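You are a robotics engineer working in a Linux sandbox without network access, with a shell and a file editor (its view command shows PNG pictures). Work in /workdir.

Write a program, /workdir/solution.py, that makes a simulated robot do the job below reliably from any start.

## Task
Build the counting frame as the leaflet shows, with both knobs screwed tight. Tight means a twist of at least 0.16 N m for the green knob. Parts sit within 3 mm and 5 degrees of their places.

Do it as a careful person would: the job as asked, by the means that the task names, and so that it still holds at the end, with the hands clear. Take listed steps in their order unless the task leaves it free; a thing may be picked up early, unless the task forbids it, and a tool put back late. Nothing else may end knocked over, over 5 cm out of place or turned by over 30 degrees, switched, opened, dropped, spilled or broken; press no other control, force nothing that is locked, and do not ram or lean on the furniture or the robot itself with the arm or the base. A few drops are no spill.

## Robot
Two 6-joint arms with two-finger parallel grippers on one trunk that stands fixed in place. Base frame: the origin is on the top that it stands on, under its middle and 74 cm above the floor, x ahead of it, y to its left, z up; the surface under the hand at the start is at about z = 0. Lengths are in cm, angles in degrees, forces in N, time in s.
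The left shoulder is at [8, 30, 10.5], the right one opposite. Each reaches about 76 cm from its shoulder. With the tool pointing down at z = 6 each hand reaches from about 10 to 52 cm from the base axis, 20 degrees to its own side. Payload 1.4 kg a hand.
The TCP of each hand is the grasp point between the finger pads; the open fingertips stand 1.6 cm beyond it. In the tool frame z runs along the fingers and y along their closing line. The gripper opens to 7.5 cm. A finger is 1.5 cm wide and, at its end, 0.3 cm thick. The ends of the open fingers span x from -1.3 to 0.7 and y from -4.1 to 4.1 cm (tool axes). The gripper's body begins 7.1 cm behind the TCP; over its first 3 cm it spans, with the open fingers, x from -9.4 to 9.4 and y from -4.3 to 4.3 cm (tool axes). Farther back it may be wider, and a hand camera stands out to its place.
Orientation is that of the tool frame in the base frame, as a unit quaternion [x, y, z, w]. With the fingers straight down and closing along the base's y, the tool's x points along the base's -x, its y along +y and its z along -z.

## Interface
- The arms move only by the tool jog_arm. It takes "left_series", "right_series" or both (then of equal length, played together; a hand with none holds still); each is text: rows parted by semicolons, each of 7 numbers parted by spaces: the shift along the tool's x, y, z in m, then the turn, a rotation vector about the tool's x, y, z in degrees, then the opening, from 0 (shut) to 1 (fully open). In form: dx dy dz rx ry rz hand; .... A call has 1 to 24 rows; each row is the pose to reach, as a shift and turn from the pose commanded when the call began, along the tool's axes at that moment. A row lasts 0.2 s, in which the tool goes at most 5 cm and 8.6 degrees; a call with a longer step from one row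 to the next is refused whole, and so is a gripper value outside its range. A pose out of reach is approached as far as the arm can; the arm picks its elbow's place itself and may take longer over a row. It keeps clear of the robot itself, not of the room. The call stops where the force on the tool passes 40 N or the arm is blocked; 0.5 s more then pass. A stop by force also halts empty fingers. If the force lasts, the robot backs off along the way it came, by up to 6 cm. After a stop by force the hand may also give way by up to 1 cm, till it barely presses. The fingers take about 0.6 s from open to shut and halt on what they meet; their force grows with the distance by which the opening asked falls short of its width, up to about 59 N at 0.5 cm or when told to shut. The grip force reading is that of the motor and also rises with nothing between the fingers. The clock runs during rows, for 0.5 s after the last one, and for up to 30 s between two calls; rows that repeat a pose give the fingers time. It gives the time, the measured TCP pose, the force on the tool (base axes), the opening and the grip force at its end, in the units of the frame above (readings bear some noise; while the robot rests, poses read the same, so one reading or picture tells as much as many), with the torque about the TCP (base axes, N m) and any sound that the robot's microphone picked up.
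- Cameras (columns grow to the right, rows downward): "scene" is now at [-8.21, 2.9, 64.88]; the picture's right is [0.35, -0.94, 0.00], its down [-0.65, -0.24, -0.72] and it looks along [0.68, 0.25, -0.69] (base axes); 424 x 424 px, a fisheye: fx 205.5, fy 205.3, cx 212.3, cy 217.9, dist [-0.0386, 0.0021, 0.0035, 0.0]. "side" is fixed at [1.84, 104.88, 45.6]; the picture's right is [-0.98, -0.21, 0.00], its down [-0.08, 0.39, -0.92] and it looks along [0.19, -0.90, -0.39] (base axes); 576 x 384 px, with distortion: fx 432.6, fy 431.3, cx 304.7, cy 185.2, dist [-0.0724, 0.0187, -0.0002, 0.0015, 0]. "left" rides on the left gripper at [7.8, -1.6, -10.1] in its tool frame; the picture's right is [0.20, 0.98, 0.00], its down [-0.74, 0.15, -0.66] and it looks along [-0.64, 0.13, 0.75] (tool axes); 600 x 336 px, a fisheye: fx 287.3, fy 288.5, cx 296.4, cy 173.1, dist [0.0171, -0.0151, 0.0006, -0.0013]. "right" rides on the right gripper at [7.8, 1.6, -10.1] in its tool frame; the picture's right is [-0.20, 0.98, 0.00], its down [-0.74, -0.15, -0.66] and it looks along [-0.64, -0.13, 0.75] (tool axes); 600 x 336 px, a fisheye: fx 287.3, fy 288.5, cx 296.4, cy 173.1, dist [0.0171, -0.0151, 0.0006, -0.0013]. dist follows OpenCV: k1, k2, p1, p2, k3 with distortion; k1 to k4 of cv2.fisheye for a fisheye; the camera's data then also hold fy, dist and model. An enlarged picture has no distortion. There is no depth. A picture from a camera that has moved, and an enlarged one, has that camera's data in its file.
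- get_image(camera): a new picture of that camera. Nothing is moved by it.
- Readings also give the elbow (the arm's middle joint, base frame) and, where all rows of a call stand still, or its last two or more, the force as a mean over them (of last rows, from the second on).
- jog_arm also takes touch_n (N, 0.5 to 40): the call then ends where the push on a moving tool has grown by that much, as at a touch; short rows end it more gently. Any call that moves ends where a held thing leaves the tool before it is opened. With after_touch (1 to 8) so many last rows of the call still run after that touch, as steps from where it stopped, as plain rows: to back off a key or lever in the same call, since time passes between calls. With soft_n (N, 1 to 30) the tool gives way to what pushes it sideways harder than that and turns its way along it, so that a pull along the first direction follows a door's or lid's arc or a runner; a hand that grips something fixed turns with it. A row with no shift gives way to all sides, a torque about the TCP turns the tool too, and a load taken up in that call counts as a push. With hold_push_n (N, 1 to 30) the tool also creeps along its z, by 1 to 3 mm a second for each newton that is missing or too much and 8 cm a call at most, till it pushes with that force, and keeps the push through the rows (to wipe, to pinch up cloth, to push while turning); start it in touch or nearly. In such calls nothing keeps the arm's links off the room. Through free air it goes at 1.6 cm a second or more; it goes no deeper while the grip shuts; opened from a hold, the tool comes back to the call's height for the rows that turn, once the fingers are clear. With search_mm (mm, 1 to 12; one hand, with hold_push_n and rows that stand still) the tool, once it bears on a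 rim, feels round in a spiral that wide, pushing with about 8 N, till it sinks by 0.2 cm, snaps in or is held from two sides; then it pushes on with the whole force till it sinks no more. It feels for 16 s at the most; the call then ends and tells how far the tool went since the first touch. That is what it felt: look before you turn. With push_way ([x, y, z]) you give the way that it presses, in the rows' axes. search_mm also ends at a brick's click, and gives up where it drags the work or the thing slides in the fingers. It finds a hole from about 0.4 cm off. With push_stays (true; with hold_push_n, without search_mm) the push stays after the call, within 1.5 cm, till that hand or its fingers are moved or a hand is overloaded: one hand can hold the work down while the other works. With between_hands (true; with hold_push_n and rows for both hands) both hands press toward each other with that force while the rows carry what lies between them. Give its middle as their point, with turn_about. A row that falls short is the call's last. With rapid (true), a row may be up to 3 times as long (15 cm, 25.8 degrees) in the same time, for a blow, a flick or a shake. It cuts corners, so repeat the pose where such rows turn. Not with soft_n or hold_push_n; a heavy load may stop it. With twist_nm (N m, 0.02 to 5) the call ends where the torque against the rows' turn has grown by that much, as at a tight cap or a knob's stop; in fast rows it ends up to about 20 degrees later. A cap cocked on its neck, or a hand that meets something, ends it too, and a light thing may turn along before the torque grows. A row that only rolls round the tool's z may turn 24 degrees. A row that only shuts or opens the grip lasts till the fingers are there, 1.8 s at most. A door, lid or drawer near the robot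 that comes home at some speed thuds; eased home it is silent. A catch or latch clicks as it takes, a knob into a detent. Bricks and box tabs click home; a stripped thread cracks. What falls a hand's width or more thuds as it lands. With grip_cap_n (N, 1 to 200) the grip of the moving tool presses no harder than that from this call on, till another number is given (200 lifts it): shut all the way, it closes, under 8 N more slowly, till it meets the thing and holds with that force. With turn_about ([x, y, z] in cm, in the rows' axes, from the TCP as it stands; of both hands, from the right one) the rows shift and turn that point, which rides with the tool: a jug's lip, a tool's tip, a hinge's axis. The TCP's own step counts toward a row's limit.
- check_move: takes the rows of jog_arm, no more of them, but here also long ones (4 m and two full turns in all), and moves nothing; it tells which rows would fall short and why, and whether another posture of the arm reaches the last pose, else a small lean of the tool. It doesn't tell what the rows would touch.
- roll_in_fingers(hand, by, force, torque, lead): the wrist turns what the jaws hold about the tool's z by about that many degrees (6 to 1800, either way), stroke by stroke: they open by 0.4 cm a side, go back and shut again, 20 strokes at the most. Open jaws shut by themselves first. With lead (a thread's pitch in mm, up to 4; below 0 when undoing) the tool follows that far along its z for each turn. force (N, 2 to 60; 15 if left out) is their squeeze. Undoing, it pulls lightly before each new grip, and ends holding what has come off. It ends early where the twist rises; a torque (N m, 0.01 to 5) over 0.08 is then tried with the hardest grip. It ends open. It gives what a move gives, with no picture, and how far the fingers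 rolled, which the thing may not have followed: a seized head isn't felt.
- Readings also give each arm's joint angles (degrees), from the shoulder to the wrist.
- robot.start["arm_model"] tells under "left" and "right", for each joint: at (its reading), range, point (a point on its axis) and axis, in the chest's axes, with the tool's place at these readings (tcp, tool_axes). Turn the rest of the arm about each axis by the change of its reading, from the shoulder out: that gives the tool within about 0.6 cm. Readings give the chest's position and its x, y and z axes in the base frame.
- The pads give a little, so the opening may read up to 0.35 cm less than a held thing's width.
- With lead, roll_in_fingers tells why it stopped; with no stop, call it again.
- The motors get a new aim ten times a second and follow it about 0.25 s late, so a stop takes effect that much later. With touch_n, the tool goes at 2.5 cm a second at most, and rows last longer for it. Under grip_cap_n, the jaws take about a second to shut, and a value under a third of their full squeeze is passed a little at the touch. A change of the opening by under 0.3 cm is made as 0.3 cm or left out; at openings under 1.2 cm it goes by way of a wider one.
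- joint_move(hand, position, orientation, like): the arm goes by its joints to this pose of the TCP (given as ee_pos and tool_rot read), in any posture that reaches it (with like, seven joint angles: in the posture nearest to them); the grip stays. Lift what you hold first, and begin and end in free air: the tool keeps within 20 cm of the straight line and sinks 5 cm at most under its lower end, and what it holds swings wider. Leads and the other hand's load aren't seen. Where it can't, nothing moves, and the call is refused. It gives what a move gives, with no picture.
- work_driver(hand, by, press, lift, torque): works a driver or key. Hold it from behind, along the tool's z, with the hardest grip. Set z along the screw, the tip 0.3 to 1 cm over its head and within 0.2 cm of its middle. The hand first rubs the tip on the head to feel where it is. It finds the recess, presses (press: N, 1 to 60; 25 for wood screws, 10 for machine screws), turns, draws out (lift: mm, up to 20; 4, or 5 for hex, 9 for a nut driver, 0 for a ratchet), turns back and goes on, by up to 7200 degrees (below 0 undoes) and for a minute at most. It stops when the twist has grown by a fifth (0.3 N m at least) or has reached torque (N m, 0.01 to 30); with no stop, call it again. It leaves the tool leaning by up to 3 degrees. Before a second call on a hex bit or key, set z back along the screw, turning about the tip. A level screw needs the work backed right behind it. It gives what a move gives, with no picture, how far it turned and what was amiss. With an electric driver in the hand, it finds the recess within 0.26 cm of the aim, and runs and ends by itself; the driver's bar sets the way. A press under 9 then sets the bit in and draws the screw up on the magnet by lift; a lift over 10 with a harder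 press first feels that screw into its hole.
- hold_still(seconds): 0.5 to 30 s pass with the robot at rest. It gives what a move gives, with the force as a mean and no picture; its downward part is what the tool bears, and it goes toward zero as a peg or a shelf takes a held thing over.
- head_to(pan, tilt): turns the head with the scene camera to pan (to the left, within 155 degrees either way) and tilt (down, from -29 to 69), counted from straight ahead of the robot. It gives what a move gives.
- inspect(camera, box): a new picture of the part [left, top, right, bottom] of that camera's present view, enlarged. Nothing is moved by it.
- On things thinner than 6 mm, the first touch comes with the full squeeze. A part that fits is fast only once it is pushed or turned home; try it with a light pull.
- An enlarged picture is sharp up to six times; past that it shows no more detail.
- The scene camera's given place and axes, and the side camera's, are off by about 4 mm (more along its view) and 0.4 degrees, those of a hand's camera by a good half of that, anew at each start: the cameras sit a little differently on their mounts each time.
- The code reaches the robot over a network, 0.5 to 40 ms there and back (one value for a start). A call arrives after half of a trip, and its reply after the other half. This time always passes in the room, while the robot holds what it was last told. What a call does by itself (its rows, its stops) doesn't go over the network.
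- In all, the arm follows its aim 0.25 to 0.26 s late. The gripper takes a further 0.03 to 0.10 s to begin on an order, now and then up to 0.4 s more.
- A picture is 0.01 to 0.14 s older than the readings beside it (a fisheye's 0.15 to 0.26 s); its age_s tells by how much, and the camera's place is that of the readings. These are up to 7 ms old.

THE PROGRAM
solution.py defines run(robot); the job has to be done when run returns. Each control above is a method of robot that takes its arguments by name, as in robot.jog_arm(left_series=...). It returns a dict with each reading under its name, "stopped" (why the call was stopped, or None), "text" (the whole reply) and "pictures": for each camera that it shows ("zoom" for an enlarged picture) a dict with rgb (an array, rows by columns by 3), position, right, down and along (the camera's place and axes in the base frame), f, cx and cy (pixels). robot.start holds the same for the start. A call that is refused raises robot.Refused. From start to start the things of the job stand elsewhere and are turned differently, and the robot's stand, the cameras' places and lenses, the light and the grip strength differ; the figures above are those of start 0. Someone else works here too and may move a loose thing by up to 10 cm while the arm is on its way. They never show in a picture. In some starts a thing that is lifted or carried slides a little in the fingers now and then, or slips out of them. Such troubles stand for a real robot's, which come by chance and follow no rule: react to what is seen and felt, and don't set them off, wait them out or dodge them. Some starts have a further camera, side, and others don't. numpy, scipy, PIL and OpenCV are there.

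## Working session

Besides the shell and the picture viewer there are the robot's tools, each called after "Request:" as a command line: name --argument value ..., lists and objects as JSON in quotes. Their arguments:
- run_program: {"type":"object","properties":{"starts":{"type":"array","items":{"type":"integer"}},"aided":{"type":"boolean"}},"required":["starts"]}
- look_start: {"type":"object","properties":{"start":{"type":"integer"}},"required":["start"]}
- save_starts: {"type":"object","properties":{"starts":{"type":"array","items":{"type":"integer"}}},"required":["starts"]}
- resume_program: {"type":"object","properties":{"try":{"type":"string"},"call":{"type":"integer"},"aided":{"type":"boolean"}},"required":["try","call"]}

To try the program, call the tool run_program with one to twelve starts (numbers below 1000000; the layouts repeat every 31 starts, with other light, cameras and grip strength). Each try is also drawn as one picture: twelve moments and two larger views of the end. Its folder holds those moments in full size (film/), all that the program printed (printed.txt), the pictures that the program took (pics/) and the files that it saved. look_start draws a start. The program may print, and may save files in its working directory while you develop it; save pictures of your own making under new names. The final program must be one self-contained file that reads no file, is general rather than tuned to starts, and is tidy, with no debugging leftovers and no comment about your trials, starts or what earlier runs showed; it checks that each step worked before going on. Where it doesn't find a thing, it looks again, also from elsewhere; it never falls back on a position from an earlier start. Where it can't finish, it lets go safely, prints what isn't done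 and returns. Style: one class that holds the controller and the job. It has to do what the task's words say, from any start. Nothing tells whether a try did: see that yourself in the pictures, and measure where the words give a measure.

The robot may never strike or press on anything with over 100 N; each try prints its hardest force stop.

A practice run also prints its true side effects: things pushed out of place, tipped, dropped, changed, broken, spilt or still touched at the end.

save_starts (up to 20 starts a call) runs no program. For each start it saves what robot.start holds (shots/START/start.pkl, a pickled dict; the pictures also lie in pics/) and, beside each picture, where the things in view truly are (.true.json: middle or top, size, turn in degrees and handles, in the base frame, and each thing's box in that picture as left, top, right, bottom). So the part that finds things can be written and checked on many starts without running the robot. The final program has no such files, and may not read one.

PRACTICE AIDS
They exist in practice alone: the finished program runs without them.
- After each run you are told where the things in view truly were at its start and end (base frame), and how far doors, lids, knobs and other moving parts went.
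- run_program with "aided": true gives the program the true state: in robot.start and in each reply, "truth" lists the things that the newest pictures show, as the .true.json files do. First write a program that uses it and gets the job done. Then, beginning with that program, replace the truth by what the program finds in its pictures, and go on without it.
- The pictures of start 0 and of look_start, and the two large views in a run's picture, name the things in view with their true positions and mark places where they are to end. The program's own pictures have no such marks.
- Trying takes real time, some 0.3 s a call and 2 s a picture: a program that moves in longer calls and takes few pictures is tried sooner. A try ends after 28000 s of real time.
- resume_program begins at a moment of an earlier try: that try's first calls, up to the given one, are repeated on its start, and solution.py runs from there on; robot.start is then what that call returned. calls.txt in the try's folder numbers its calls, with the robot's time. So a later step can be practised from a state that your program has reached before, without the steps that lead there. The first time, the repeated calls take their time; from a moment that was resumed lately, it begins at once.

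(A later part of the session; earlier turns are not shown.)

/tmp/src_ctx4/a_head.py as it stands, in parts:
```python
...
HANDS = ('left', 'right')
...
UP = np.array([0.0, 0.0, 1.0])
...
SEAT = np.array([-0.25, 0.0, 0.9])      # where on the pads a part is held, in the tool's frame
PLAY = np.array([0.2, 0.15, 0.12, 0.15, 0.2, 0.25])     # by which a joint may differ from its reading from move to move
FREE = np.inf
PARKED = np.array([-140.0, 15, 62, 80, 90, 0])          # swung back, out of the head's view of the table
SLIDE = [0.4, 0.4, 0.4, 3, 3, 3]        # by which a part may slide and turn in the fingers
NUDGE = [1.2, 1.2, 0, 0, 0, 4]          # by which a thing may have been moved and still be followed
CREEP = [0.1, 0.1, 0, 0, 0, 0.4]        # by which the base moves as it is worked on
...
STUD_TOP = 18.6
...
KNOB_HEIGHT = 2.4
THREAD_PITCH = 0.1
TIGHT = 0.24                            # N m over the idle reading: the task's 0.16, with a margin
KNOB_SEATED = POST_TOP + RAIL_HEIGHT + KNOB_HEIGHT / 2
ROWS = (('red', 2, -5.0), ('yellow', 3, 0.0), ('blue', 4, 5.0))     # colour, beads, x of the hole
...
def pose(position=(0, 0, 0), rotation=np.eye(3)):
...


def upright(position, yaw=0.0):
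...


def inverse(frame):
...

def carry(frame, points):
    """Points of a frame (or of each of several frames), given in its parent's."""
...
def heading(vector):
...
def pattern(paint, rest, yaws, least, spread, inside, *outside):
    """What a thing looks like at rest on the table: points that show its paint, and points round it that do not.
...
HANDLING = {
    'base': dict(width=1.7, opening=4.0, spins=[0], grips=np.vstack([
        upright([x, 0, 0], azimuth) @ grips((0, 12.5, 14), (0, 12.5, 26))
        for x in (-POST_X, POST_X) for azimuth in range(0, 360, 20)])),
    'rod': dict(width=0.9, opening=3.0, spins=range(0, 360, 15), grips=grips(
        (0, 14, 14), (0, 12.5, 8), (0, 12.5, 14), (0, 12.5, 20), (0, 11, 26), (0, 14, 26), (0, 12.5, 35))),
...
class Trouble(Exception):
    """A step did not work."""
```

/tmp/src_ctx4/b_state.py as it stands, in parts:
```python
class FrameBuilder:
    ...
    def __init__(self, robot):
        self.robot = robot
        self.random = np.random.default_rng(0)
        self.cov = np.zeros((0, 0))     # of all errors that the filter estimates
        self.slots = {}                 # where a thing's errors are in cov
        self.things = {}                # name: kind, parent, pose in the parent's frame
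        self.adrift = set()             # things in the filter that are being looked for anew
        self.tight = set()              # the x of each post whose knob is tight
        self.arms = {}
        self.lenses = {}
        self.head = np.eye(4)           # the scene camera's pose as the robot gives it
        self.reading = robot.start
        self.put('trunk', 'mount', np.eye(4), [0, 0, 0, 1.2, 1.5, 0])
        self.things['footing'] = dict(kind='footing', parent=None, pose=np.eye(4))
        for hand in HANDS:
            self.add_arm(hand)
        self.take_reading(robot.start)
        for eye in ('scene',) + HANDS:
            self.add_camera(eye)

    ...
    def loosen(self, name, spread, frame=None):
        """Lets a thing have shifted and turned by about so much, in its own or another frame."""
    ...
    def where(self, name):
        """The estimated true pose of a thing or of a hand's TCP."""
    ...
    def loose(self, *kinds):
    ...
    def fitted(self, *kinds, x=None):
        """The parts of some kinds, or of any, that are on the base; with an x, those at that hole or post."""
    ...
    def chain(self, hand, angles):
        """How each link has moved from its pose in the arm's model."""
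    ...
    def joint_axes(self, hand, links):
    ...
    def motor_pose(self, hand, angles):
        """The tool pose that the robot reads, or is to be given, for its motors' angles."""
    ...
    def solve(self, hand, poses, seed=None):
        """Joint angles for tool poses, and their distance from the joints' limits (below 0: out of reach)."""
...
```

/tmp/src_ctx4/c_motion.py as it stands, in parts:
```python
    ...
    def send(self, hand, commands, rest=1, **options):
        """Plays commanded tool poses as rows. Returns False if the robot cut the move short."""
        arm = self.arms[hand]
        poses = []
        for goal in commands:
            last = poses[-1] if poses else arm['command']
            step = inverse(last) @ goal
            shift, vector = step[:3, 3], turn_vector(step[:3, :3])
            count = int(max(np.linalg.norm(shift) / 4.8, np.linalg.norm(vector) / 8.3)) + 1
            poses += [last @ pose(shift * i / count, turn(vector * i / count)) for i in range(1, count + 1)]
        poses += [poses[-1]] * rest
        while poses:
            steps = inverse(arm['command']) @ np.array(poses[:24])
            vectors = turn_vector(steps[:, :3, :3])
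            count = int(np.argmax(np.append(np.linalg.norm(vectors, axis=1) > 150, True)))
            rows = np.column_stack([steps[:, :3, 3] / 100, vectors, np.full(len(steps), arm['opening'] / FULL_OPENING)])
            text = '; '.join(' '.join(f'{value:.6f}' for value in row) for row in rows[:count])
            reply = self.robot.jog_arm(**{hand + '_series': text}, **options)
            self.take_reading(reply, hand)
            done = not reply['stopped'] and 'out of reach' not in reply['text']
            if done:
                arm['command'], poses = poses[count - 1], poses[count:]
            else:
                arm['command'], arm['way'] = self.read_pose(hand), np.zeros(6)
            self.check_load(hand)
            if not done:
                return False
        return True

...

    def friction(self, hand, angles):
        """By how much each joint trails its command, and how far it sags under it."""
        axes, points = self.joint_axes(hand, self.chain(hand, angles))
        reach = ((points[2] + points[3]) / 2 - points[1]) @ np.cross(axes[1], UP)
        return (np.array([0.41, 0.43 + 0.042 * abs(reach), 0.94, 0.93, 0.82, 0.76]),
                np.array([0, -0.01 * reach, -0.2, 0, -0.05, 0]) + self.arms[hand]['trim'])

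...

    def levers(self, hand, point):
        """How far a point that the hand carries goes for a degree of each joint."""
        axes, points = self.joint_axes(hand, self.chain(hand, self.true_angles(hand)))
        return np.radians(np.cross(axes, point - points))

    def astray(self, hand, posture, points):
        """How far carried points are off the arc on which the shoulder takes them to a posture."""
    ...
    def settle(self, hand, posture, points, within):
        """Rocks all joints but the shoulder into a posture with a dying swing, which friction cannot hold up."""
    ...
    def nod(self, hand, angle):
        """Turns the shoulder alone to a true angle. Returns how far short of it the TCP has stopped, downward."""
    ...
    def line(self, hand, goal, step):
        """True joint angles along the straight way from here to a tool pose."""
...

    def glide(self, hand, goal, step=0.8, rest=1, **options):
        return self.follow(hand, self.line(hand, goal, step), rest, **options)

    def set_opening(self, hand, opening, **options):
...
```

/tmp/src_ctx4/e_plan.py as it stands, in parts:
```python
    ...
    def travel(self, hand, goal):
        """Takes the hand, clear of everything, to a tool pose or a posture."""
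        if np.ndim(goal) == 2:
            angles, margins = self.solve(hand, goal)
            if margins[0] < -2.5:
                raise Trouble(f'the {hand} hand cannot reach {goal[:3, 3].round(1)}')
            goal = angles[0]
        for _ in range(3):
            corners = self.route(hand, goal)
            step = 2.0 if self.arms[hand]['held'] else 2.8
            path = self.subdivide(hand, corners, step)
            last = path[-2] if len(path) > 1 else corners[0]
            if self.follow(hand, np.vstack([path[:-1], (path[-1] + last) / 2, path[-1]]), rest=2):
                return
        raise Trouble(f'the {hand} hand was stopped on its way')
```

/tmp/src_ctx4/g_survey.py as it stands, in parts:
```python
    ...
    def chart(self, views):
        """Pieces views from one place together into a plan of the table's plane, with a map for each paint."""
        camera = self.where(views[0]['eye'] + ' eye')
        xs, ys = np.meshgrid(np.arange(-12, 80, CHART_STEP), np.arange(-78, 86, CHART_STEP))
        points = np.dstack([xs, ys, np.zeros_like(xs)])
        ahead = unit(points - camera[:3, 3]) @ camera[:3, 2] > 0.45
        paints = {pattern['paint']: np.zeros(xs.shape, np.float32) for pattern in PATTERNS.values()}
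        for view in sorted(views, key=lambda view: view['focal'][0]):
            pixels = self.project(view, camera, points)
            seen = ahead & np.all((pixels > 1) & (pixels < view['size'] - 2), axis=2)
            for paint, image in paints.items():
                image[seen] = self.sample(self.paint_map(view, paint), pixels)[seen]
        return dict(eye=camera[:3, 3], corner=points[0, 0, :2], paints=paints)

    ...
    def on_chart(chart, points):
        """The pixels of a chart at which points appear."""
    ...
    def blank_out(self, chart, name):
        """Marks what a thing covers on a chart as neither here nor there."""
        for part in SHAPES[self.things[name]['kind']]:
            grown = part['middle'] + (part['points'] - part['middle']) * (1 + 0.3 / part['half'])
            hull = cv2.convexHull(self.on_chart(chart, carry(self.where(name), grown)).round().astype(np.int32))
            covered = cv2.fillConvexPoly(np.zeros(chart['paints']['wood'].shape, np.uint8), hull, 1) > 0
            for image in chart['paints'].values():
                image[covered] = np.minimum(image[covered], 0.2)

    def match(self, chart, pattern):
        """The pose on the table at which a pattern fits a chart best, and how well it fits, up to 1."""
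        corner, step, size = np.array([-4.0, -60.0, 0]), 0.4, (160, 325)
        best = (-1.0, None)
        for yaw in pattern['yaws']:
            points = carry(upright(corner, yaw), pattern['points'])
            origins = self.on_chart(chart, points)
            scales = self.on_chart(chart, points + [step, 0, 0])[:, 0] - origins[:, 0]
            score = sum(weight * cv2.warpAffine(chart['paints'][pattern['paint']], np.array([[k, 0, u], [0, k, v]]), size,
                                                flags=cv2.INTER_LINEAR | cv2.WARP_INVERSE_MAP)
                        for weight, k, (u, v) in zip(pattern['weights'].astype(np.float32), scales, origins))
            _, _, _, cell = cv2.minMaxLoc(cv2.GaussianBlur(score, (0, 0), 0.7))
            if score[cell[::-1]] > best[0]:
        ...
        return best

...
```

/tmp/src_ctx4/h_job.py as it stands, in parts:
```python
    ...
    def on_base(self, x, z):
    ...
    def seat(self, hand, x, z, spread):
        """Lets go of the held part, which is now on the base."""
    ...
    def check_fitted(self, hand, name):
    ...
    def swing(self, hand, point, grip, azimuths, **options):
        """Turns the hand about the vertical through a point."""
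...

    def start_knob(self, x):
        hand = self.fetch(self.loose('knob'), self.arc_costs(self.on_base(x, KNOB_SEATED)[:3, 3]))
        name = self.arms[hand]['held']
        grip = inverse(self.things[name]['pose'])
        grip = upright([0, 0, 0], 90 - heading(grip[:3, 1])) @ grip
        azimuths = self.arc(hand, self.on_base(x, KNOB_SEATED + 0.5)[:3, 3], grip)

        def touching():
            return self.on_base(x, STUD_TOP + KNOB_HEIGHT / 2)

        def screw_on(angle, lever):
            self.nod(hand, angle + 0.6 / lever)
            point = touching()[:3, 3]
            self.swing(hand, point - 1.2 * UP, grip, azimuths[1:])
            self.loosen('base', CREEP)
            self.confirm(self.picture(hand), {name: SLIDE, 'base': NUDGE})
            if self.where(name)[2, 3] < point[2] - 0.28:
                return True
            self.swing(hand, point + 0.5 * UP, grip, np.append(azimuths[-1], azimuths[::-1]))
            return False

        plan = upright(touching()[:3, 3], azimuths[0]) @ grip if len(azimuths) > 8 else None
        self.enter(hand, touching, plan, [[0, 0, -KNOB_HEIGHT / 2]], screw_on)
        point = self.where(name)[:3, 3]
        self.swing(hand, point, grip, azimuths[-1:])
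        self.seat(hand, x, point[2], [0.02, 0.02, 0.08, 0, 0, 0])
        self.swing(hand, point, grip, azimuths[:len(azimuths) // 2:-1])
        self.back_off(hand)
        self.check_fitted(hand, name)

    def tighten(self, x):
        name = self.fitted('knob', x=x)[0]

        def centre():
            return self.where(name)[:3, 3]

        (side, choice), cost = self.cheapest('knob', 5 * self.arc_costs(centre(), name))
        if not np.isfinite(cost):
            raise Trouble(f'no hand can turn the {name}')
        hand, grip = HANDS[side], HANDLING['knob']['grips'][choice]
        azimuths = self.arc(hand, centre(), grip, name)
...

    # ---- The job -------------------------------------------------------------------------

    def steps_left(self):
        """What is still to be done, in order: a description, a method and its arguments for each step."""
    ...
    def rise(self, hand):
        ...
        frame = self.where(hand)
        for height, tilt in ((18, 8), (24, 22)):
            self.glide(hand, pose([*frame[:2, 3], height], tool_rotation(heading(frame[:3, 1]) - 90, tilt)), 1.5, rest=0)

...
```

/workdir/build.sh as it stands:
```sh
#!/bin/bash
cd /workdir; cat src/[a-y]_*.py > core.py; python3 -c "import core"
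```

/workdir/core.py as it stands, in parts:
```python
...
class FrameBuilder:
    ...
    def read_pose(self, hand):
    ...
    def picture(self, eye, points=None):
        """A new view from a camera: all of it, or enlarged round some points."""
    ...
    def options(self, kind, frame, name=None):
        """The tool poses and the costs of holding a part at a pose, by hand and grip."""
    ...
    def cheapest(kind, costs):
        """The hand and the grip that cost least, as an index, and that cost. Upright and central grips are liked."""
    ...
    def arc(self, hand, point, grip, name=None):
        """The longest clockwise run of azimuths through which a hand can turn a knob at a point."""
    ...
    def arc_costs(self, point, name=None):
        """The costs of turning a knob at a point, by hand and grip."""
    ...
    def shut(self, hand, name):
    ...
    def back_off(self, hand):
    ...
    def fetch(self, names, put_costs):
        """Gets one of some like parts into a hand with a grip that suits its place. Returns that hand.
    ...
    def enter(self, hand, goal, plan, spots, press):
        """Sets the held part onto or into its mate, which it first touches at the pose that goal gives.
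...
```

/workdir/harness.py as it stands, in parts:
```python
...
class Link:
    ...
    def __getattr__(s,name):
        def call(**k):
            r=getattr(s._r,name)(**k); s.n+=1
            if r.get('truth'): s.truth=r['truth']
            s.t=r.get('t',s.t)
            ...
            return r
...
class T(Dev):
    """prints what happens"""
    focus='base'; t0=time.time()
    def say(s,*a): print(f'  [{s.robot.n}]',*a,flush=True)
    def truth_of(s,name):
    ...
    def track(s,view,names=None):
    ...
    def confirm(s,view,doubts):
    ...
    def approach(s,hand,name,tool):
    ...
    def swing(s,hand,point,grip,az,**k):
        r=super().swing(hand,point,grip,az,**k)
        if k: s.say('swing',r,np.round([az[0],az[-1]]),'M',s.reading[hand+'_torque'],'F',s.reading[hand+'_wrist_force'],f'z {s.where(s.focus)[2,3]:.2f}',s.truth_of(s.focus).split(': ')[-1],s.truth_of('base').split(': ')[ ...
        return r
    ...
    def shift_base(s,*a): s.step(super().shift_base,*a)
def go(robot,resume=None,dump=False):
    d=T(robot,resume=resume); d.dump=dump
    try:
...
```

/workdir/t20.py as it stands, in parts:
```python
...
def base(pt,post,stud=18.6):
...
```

View /tmp/a.png

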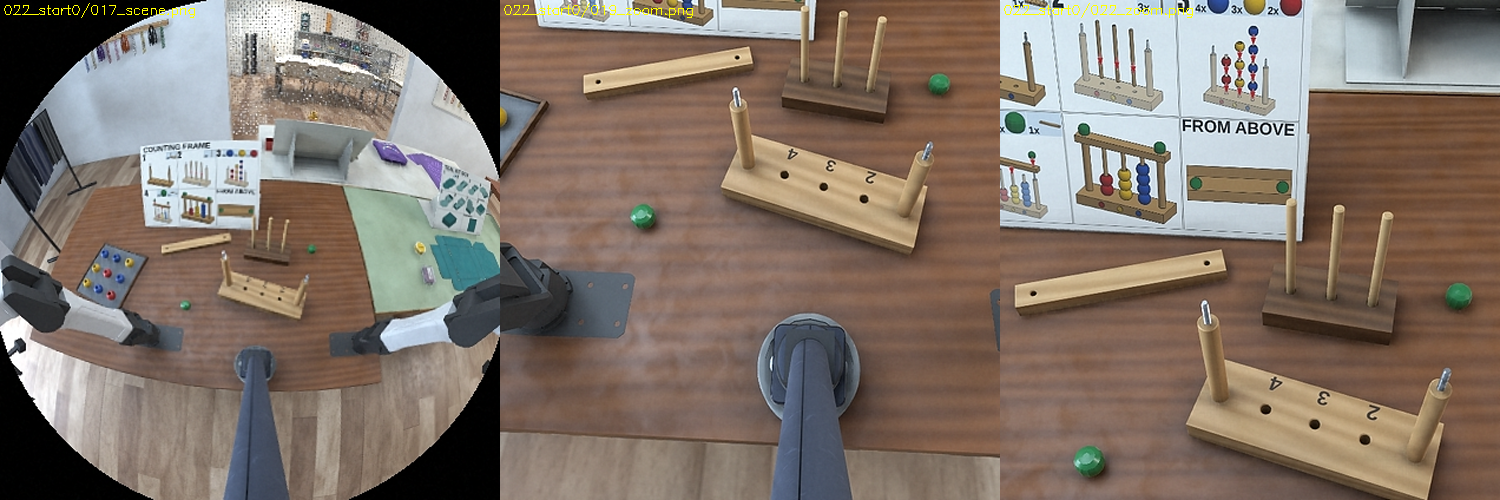

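```bash
cd /workdir; python3 - <<'E'
import re
def sub(f,a,b,n=1):
    s=open(f).read(); assert s.count(a)>=1,(f,a); open(f,'w').write(s.replace(a,b) if n==0 else s.replace(a,b,n))
# survey
f='src/g_survey.py'
sub(f,"return dict(eye=camera[:3, 3], corner=points[0, 0, :2], paints=paints)",
      "return dict(eye=camera[:3, 3], corner=points[0, 0, :2], paints=paints, screened=np.zeros(xs.shape, np.float32))")
sub(f,'''        """Marks what a thing covers on a chart as neither here nor there."""''',
'''        """Marks what a thing covers on a chart as neither here nor there.

        Things may reach up in front of the leaflet, so it only rules out the places that it screens.
        """''')
sub(f,'''            for image in chart['paints'].values():
                image[covered] = np.minimum(image[covered], 0.2)
''','''            if name == 'leaflet':
                chart['screened'][covered] = 1
            else:
                for image in chart['paints'].values():
                    image[covered] = np.minimum(image[covered], 0.2)
''')
sub(f,'''        best = (-1.0, None)
        for yaw in pattern['yaws']:
            points = carry(upright(corner, yaw), pattern['points'])
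            origins = self.on_chart(chart, points)
            scales = self.on_chart(chart, points + [step, 0, 0])[:, 0] - origins[:, 0]
            score = sum(weight * cv2.warpAffine(chart['paints'][pattern['paint']], np.array([[k, 0, u], [0, k, v]]), size,
                                                flags=cv2.INTER_LINEAR | cv2.WARP_INVERSE_MAP)
                        for weight, k, (u, v) in zip(pattern['weights'].astype(np.float32), scales, origins))
''','''
        def total(image, points, weights):
            origins = self.on_chart(chart, points)
            scales = self.on_chart(chart, points + [step, 0, 0])[:, 0] - origins[:, 0]
            return sum(weight * cv2.warpAffine(image, np.array([[k, 0, u], [0, k, v]]), size,
                                               flags=cv2.INTER_LINEAR | cv2.WARP_INVERSE_MAP)
                       for weight, k, (u, v) in zip(np.float32(weights), scales, origins))

        best, screened = (-1.0, None), total(chart['screened'], corner[None] + UP, [1])
        for yaw in pattern['yaws']:
            points = carry(upright(corner, yaw), pattern['points'])
            score = total(chart['paints'][pattern['paint']], points, pattern['weights']) - screened
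''')
# motion
f='src/c_motion.py'
sub(f,'''        poses = []
        for goal in commands:''','''        poses, pace = [], 3 if options.get('rapid') else 1
        for goal in commands:''')
sub(f,"count = int(max(np.linalg.norm(shift) / 4.8, np.linalg.norm(vector) / 8.3)) + 1",
      "count = int(max(np.linalg.norm(shift) / 4.8, np.linalg.norm(vector) / 8.3) / pace) + 1")
s=open(f).read()
a=s.index("    def friction("); b=s.index("    def levers(")
s=s[:a]+'''    def friction(self, hand, angles, push=0):
        """By how much each joint trails its command, and how far it gives under the arm's weight and a downward push."""
        links = self.chain(hand, angles)
        axes, points = self.joint_axes(hand, links)
        reach = ((points[2] + points[3]) / 2 - points[1]) @ np.cross(axes[1], UP)
        torques = -push * np.cross(axes, carry(links[5] @ self.arms[hand]['tool'], SEAT) - points)[:, 2] / 100
        return (np.array([0.41, 0.43 + 0.042 * abs(reach), 0.94, 0.93, 0.82, 0.76]),
                np.array([0, -0.01 * reach, -0.2, 0, -0.05, 0]) + self.arms[hand]['trim'] + np.degrees(torques / STIFFNESS))

    def follow(self, hand, path, rest=0, push=0, **options):
        """Moves through true joint angles, pushing down with a force; each command leads its joint by its lag."""
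        arm = self.arms[hand]
        path = np.reshape(path, (-1, 6)) - arm['bias'] - arm['play']
        mark, commands = arm['angles'].copy(), []
        for angles in path:
            moved = np.abs(angles - mark) > 0.15
            arm['way'], mark = np.where(moved, np.sign(angles - mark), arm['way']), np.where(moved, angles, mark)
            lag, sag = self.friction(hand, angles, push)
            commands.append(angles + sag + arm['way'] * lag)
        steps = np.diff(np.vstack([arm['angles'], path, path[-1]]), axis=0)
        commands = np.vstack([commands + DELAY * (steps[:-1] + steps[1:]) / 2, commands[-1]])
        return self.send(hand, self.motor_pose(hand, commands), rest, **options)

'''+s[b:]
s=s.replace('''    def glide(self, hand, goal, step=0.8, rest=1, **options):
        return self.follow(hand, self.line(hand, goal, step), rest, **options)''','''    def glide(self, hand, goal, step=0.8, **options):
        return self.follow(hand, self.line(hand, goal, step), **options)''')
open(f,'w').write(s)
sub('src/e_plan.py',"path[-1]]), rest=2):","path[-1]]), rest=1):")
sub('src/h_job.py',", 1.5, rest=0)",", 1.5)")
f='src/a_head.py'
sub(f,"FREE = np.inf\n","""STIFFNESS = np.array([80, 80, 80, 10, 10, 10])          # of the joints, in N m to the radian
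DELAY = np.array([0, 0, 0, 0.42, 0.42, 0.42])           # the rows by which the wrist's joints follow later than the others
FREE = np.inf
""")
sub(f,"THREAD_PITCH = 0.1\n","THREAD_PITCH = 0.1\nTHREAD_ANGLE = 2160                     # through which a knob turns from its first thread to its seat\n")
sub(f,"TIGHT = 0.24 ","TIGHT = 0.26 ")
sub('src/b_state.py',"        self.arms = {}\n","        self.turned = {}                # x of a post: how far its knob has been turned\n        self.arms = {}\n")
f='src/h_job.py'
s=open(f).read()
a=s.index("    def start_knob("); b=s.index("    # ---- The job")
s=s[:a]+'''    def start_knob(self, x):
        hand = self.fetch(self.loose('knob'), self.arc_costs(self.on_base(x, KNOB_SEATED)[:3, 3]))
        name = self.arms[hand]['held']
        grip = inverse(self.things[name]['pose'])
        grip = upright([0, 0, 0], 90 - heading(grip[:3, 1])) @ grip
        azimuths = self.arc(hand, self.on_base(x, KNOB_SEATED + 0.5)[:3, 3], grip)

        def touching():
            return self.on_base(x, STUD_TOP + KNOB_HEIGHT / 2)

        def screw_on(angle, lever):
            self.nod(hand, angle + 0.4 / lever)
            point = touching()[:3, 3]
            self.swing(hand, point - 0.5 * UP, grip, azimuths[1:], push=3)
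            self.loosen('base', CREEP)
            self.confirm(self.picture(hand), {name: SLIDE, 'base': NUDGE})
            if self.where(name)[2, 3] < point[2] - 0.28:
                return True
            self.swing(hand, point + 0.5 * UP, grip, np.append(azimuths[-1], azimuths[::-1]))
            return False

        plan = upright(touching()[:3, 3], azimuths[0]) @ grip if len(azimuths) > 8 else None
        self.enter(hand, touching, plan, [[0, 0, -KNOB_HEIGHT / 2]], screw_on)
        point = self.where(name)[:3, 3]
        self.swing(hand, point, grip, azimuths[-1:])
        self.seat(hand, x, point[2], [0.02, 0.02, 0.08, 0, 0, 0])
        self.turned[x] = azimuths[0] - azimuths[-1]
        self.swing(hand, point, grip, azimuths[:len(azimuths) // 2:-1])
        self.back_off(hand)
        self.check_fitted(hand, name)

    def wind(self, hand, x, grip, azimuths, idle):
        """Turns the gripped knob through one stroke, or till it is tight. Returns the azimuth at which it has ended.

        The hand bears down, so that the table holds the base. Near the seat it goes in steps and reads the twist
        after each, against the readings in idle, to which it adds.
        """
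        name = self.fitted('knob', x=x)[0]
        point, azimuth = self.where(name)[:3, 3], azimuths[0]
        while azimuth > azimuths[-1] + 1 and x not in self.tight:
            free = THREAD_ANGLE - 50 - self.turned[x]
            angle = min(azimuth - azimuths[-1], 10 if idle[-1] > np.median(idle) + 0.08 else max(free, 22))
            rows = int(angle / (17 if angle > 30 else 7.5)) + 1
            self.swing(hand, point, grip, azimuth - np.linspace(0, angle, rows + 1)[1:],
                       push=10 if free < 150 else 6, rapid=bool(angle > 30), twist_nm=0.45)
            angle = (azimuth - heading(self.where(hand)[:3, 1]) + 180) % 360 - 90
            azimuth, self.turned[x] = azimuth - angle, self.turned[x] + angle
            idle.append(self.reading[hand + '_torque'][2])
            if idle[-1] > np.median(idle) + TIGHT:
                self.tight.add(x)
            if azimuth < azimuths[-1] + 6:
                break
        self.swing(hand, point, grip, [azimuth])
        self.set_opening(hand, HANDLING['knob']['opening'])
        sunk = THREAD_PITCH * (azimuths[0] - azimuth) / 360
        self.things[name]['pose'] = pose([x, 0, max(self.things[name]['pose'][2, 3] - sunk, KNOB_SEATED)])
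        self.loosen(name, [0, 0, 0.02, 0, 0, 0])
        return azimuth

    def tighten(self, x):
        name = self.fitted('knob', x=x)[0]

        def centre():
            return self.where(name)[:3, 3]

        def swing_to(goal):
            self.swing(hand, centre(), grip, np.linspace(azimuth, goal, int(abs(goal - azimuth) / 17) + 2)[1:], rapid=True)
            self.loosen('base', CREEP)
            self.confirm(self.picture(hand), {'base': NUDGE})

        (side, choice), cost = self.cheapest('knob', 5 * self.arc_costs(centre(), name))
        if not np.isfinite(cost):
            raise Trouble(f'no hand can turn the {name}')
        hand, grip = HANDS[side], HANDLING['knob']['grips'][choice]
        azimuths = self.arc(hand, centre(), grip, name)
        azimuth, idle = np.median(azimuths), [0.12] * 3
        self.approach(hand, name, upright(centre(), azimuth) @ grip)
        while x not in self.tight and self.turned[x] < 1.6 * THREAD_ANGLE:
            azimuths = self.arc(hand, centre(), grip, name)
            if len(azimuths) < 7:
                raise Trouble(f'the {hand} hand has no room to turn the {name}')
            swing_to(azimuths[0])
            posture = self.solve(hand, upright(centre(), azimuths[0]) @ grip)[0][0]
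            if self.astray(hand, posture, [centre()]) > 0.3:
                self.settle(hand, posture, [centre()], 0.2)
            self.shut(hand, name)
            azimuth = self.wind(hand, x, grip, azimuths, idle)
        swing_to(np.median(azimuths))
        self.back_off(hand)
        if x not in self.tight:
            raise Trouble(f'the {name} does not get tight')

'''+s[b:]
open(f,'w').write(s)
# harness: timing + skip options
f='harness.py'
sub(f,"            r=getattr(s._r,name)(**k); s.n+=1\n","            t0=time.time(); r=getattr(s._r,name)(**k); s.n+=1; r['real']=time.time()-t0; r['wall']=time.time()\n")
sub(f,"        if k: s.say('swing',r,","        if 'push' in k or s.allswings: s.say('swing',k.get('push'),round(s.turned.get(s.things[s.focus]['pose'][0,3],0)),r,")
sub(f,"    focus='base'; t0=time.time()\n","    focus='base'; t0=time.time(); allswings=False; skip=()\n    def steps_left(s): return [x for x in super().steps_left() if not any(k in x[0] for k in s.skip)]\n")
sub(f,"def go(robot,resume=None,dump=False):\n    d=T(robot,resume=resume); d.dump=dump","def go(robot,resume=None,dump=False,skip=(),cls=None):\n    d=(cls or T)(robot,resume=resume); d.dump=dump; d.skip=skip")
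E
./build.sh; cat > solution.py <<'E'
import sys; sys.path.insert(0,'/workdir')
from harness import *
import core
class X(T):
    allswings=True
    def wind(s,hand,x,grip,azimuths,idle):
        return super().wind(hand,x,grip,azimuths,idle)
def run(robot):
    go(robot,skip=('rod','bead'),cls=X)
E
```

```text
(no output)
```

```bash
cd /workdir; python3 - <<'E'
f='src/h_job.py'; s=open(f).read()
s=s.replace('''        while azimuth > azimuths[-1] + 1 and x not in self.tight:
            free''','''        for _ in azimuths:
            free''').replace('''            if azimuth < azimuths[-1] + 6:
''','''            if x in self.tight or azimuth < azimuths[-1] + 6:
''')
open(f,'w').write(s)
E
./build.sh; cat > solution.py <<'E'
import sys; sys.path.insert(0,'/workdir')
from harness import *
import core
class X(T):
    allswings=True
    def start_knob(s,x):
        super().start_knob(x)
        if x>0: s.turned[x]-=400
    def swing(s,hand,point,grip,az,**k):
        arm=s.arms[hand]; c0=arm['command']
        r=super().swing(hand,point,grip,az,**k)
        if not r:
            print(s.reading['text'][-600:]); p0=s.read_pose(hand)
            s.send(hand,[arm['command']],2); print('still',s.reading[hand+'_wrist_force'],s.reading[hand+'_torque'],(inverse(p0)@s.read_pose(hand))[:3,3])
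        if s.reading[hand+'_torque'][2]>.4 and len(s.fitted('knob'))==2 and 'twist_nm' in k:
            a=heading(s.where(hand)[:3,1])-90
            for i in range(1,12):
                T.swing(s,hand,point,grip,[a-5*i],push=15)
                if s.reading[hand+'_torque'][2]>1.3: break
        return r
def run(robot):
    go(robot,skip=('rod','bead'),cls=X)
E
```

```text
(no output)
```

Request:
run_program --starts '[0]' --aided true

```text
start 0: the program ran to its end; ended at 681 s after 339 calls; force stops 0; side effects: cf base on the floor; cf rail on the floor; cf knob1 on the floor; picture: runs/026_start0/film.png
truly, at the start (base frame, cm): counting frame base middle [20.0, -1.2, 9.3], turned 74.0 degrees; wooden rod middle [36.1, 1.7, 8.5], turned -99.0 degrees; wooden rod middle [35.4, -2.8, 8.5], turned -99.0 degrees; wooden rod middle [34.8, -7.2, 8.5], turned -99.0 degrees; red wooden bead middle [24.2, 50.7, 1.8], turned -105.0 degrees; red wooden bead middle [16.4, 46.1, 1.8], turned -105.0 degrees; yellow wooden bead middle [19.7, 58.5, 1.8], turned -105.0 degrees; yellow wooden bead middle [28.8, 42.9, 1.8], turned -105.0 degrees; yellow wooden bead middle [25.9, 56.9, 1.8], turned -105.0 degrees; blue wooden bead middle [18.1, 52.3, 1.8], turned -105.0 degrees; blue wooden bead middle [22.6, 44.5, 1.8], turned -105.0 degrees; blue wooden bead middle [32.1, 55.2, 1.8], turned -105.0 degrees; blue wooden bead middle [30.4, 49.0, 1.8], turned -105.0 degrees; top rail middle [37.8, 20.9, 0.9], turned -75.0 degrees; green knob middle [16.0, 20.3, 1.2], turned 100.0 degrees; green knob middle [37.0, -17.0, 1.2], turned 162.0 degrees
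truly, at the end (base frame, cm): counting frame base middle [-14.7, 78.2, -71.0], turned -155.0 degrees; wooden rod middle [35.8, 70.6, 8.5], turned -70.0 degrees; wooden rod middle [39.4, 68.0, 8.5], turned -47.0 degrees; wooden rod middle [42.9, 65.2, 8.5], turned -47.0 degrees; red wooden bead middle [20.6, 53.0, 1.8], turned -93.0 degrees; red wooden bead middle [13.9, 46.9, 1.8], turned -93.0 degrees; yellow wooden bead middle [11.5, 56.1, 1.8], turned -64.0 degrees; yellow wooden bead middle [26.8, 46.3, 1.8], turned -92.0 degrees; yellow wooden bead middle [13.1, 58.8, 1.8], turned 18.0 degrees; blue wooden bead middle [14.3, 53.3, 1.8], turned -93.0 degrees; blue wooden bead middle [20.3, 46.6, 1.8], turned -92.0 degrees; blue wooden bead middle [11.6, 61.6, 2.1], turned 136.0 degrees; blue wooden bead middle [27.0, 52.7, 1.8], turned -93.0 degrees; top rail middle [-11.2, 70.7, -72.3], turned 28.0 degrees; green knob middle [16.0, 20.3, 1.2], turned 100.0 degrees; green knob middle [-1.7, 73.5, -72.5], turned -149.0 degrees
61.   77.   90.    1.] 3.0
  [280] travel left  [-40.  -1.  65.  78.  92.  -3.] 2.6
  [281] see left f287 base:0.05/115 [-0. -0. -0.] rail:0.02/60
  [282] see left f287 base:0.06/116 [ 0. -0.  0.] rail:0.02/60
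  [284] travel left  [-140.   14.   61.   74.   93.   -4.] 2.6
  [286] travel right  [35.  2. 59. 82. 91.  0.] 3.3
  [287] see right f287 base:0.07/85 [0.01 0.   0.  ] rail:0.00/27 rod 1:0.16/17 rod 2:0.15/14
  [288] see right f287 base:0.07/85 [0.01 0.   0.  ] rail:0.00/27 rod 1:0.17/17 rod 2:0.12/14
  [290] travel right  [-140.   14.   62.   77.   90.    2.] 3.8
  [292] travel left  [36. -1. 64. 78. 93. -2.] 3.6
  [293] see left f287 
  [294] see left f287 
  [296] travel left  [-140.   14.   61.   74.   93.   -5.] 3.5
Looking again: the base was not found.
  [303] see scene f206 base:0.08/73 [ 0.   -0.02 -0.  ] rail:0.09/17
  [303] see scene f366 
  [303] see scene f451 
  [303] see scene f402 base:0.10/78 [ 0.01 -0.   -0.  ] rail:0.03/13
  [303] see scene f514 
  [303] see scene f595 
  [303] see scene f531 base:0.07/123 [ 0. -0.  0.] rail:0.04/45
  [305] travel right  [ 1.  2. 58. 81. 92.  1.] 3.3
  [306] see right f287 
  [307] see right f287 
  [309] travel right  [-140.   14.   61.   77.   90.    0.] 2.9
  [311] travel left  [ 0. -1. 64. 78. 93. -2.] 2.7
  [312] see left f287 base:0.04/92 [-0.01 -0.01 -0.  ] rail:0.01/37
  [313] see left f287 base:0.05/92 [-0. -0. -0.] rail:0.01/37
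  [315] travel left  [-140.   14.   62.   74.   93.   -5.] 3.6
  [317] travel right  [-38.   1.  60.  81.  93.   2.] 2.5
  [318] see right f287 
  [319] see right f287 
  [321] travel right  [-140.   14.   62.   77.   90.    0.] 2.5
  [323] travel left  [-39.  -1.  65.  78.  92.  -3.] 2.2
  [324] see left f287 base:0.05/117 [-0. -0. -0.] rail:0.02/61
  [325] see left f287 base:0.05/117 [0. 0. 0.] rail:0.03/61
  [327] travel left  [-139.   14.   62.   74.   93.   -4.] 2.7
  [329] travel right  [35.  2. 57. 81. 92.  0.] 3.4
  [330] see right f287 base:0.06/91 [ 0.01  0.   -0.  ] rail:0.00/27 rod 1:0.15/17 rod 2:0.08/14
  [331] see right f287 base:0.05/90 [ 0.01  0.   -0.  ] rail:0.00/27 rod 1:0.19/17 rod 2:0.11/14
  [333] travel right  [-140.   14.   62.   77.   90.    2.] 3.9
  [335] travel left  [35. -1. 64. 78. 92. -2.] 3.1
  [336] see left f287 
  [337] see left f287 
  [339] travel left  [-140.   14.   62.   74.   93.   -5.] 3.7
Looking again: the base was not found.
Not done: a knob, tightening a knob, a knob, tightening a knob.
real time 593 calls 339 t 681.4
```

```bash
cd /workdir; grep -n -E "^==|real time|Looking|!!" runs/026_start0/printed.txt | cut -c1-250
```

```text
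34:== shift_base() real 21: call 21 t=24.7
36:== fit_rail() real 24: call 21 t=24.7
110:== start_knob(-9.8,) real 135: call 102 t=142.1
114:Looking again: the knob 2 is not where it was.
141:== start_knob(-9.8,) real 156: call 116 t=169.2
172:Looking again: the base is not where it was.
222:== start_knob(-9.8,) real 406: call 210 t=378.4
223:  [211] !! stopped in row 4 (left hand): the held thing left the tool; the commanded pose is now the measured one ['heard: thud, thud', 'stopped in row 4 (left hand): the held thing left the tool; the commanded pose is now the measured one']
224:Looking again: the knob 2 has slipped out of the left hand.
256:Looking again: the base was not found.
288:Looking again: the base was not found.
320:Looking again: the base was not found.
322:real time 593 calls 339 t 681.4
```

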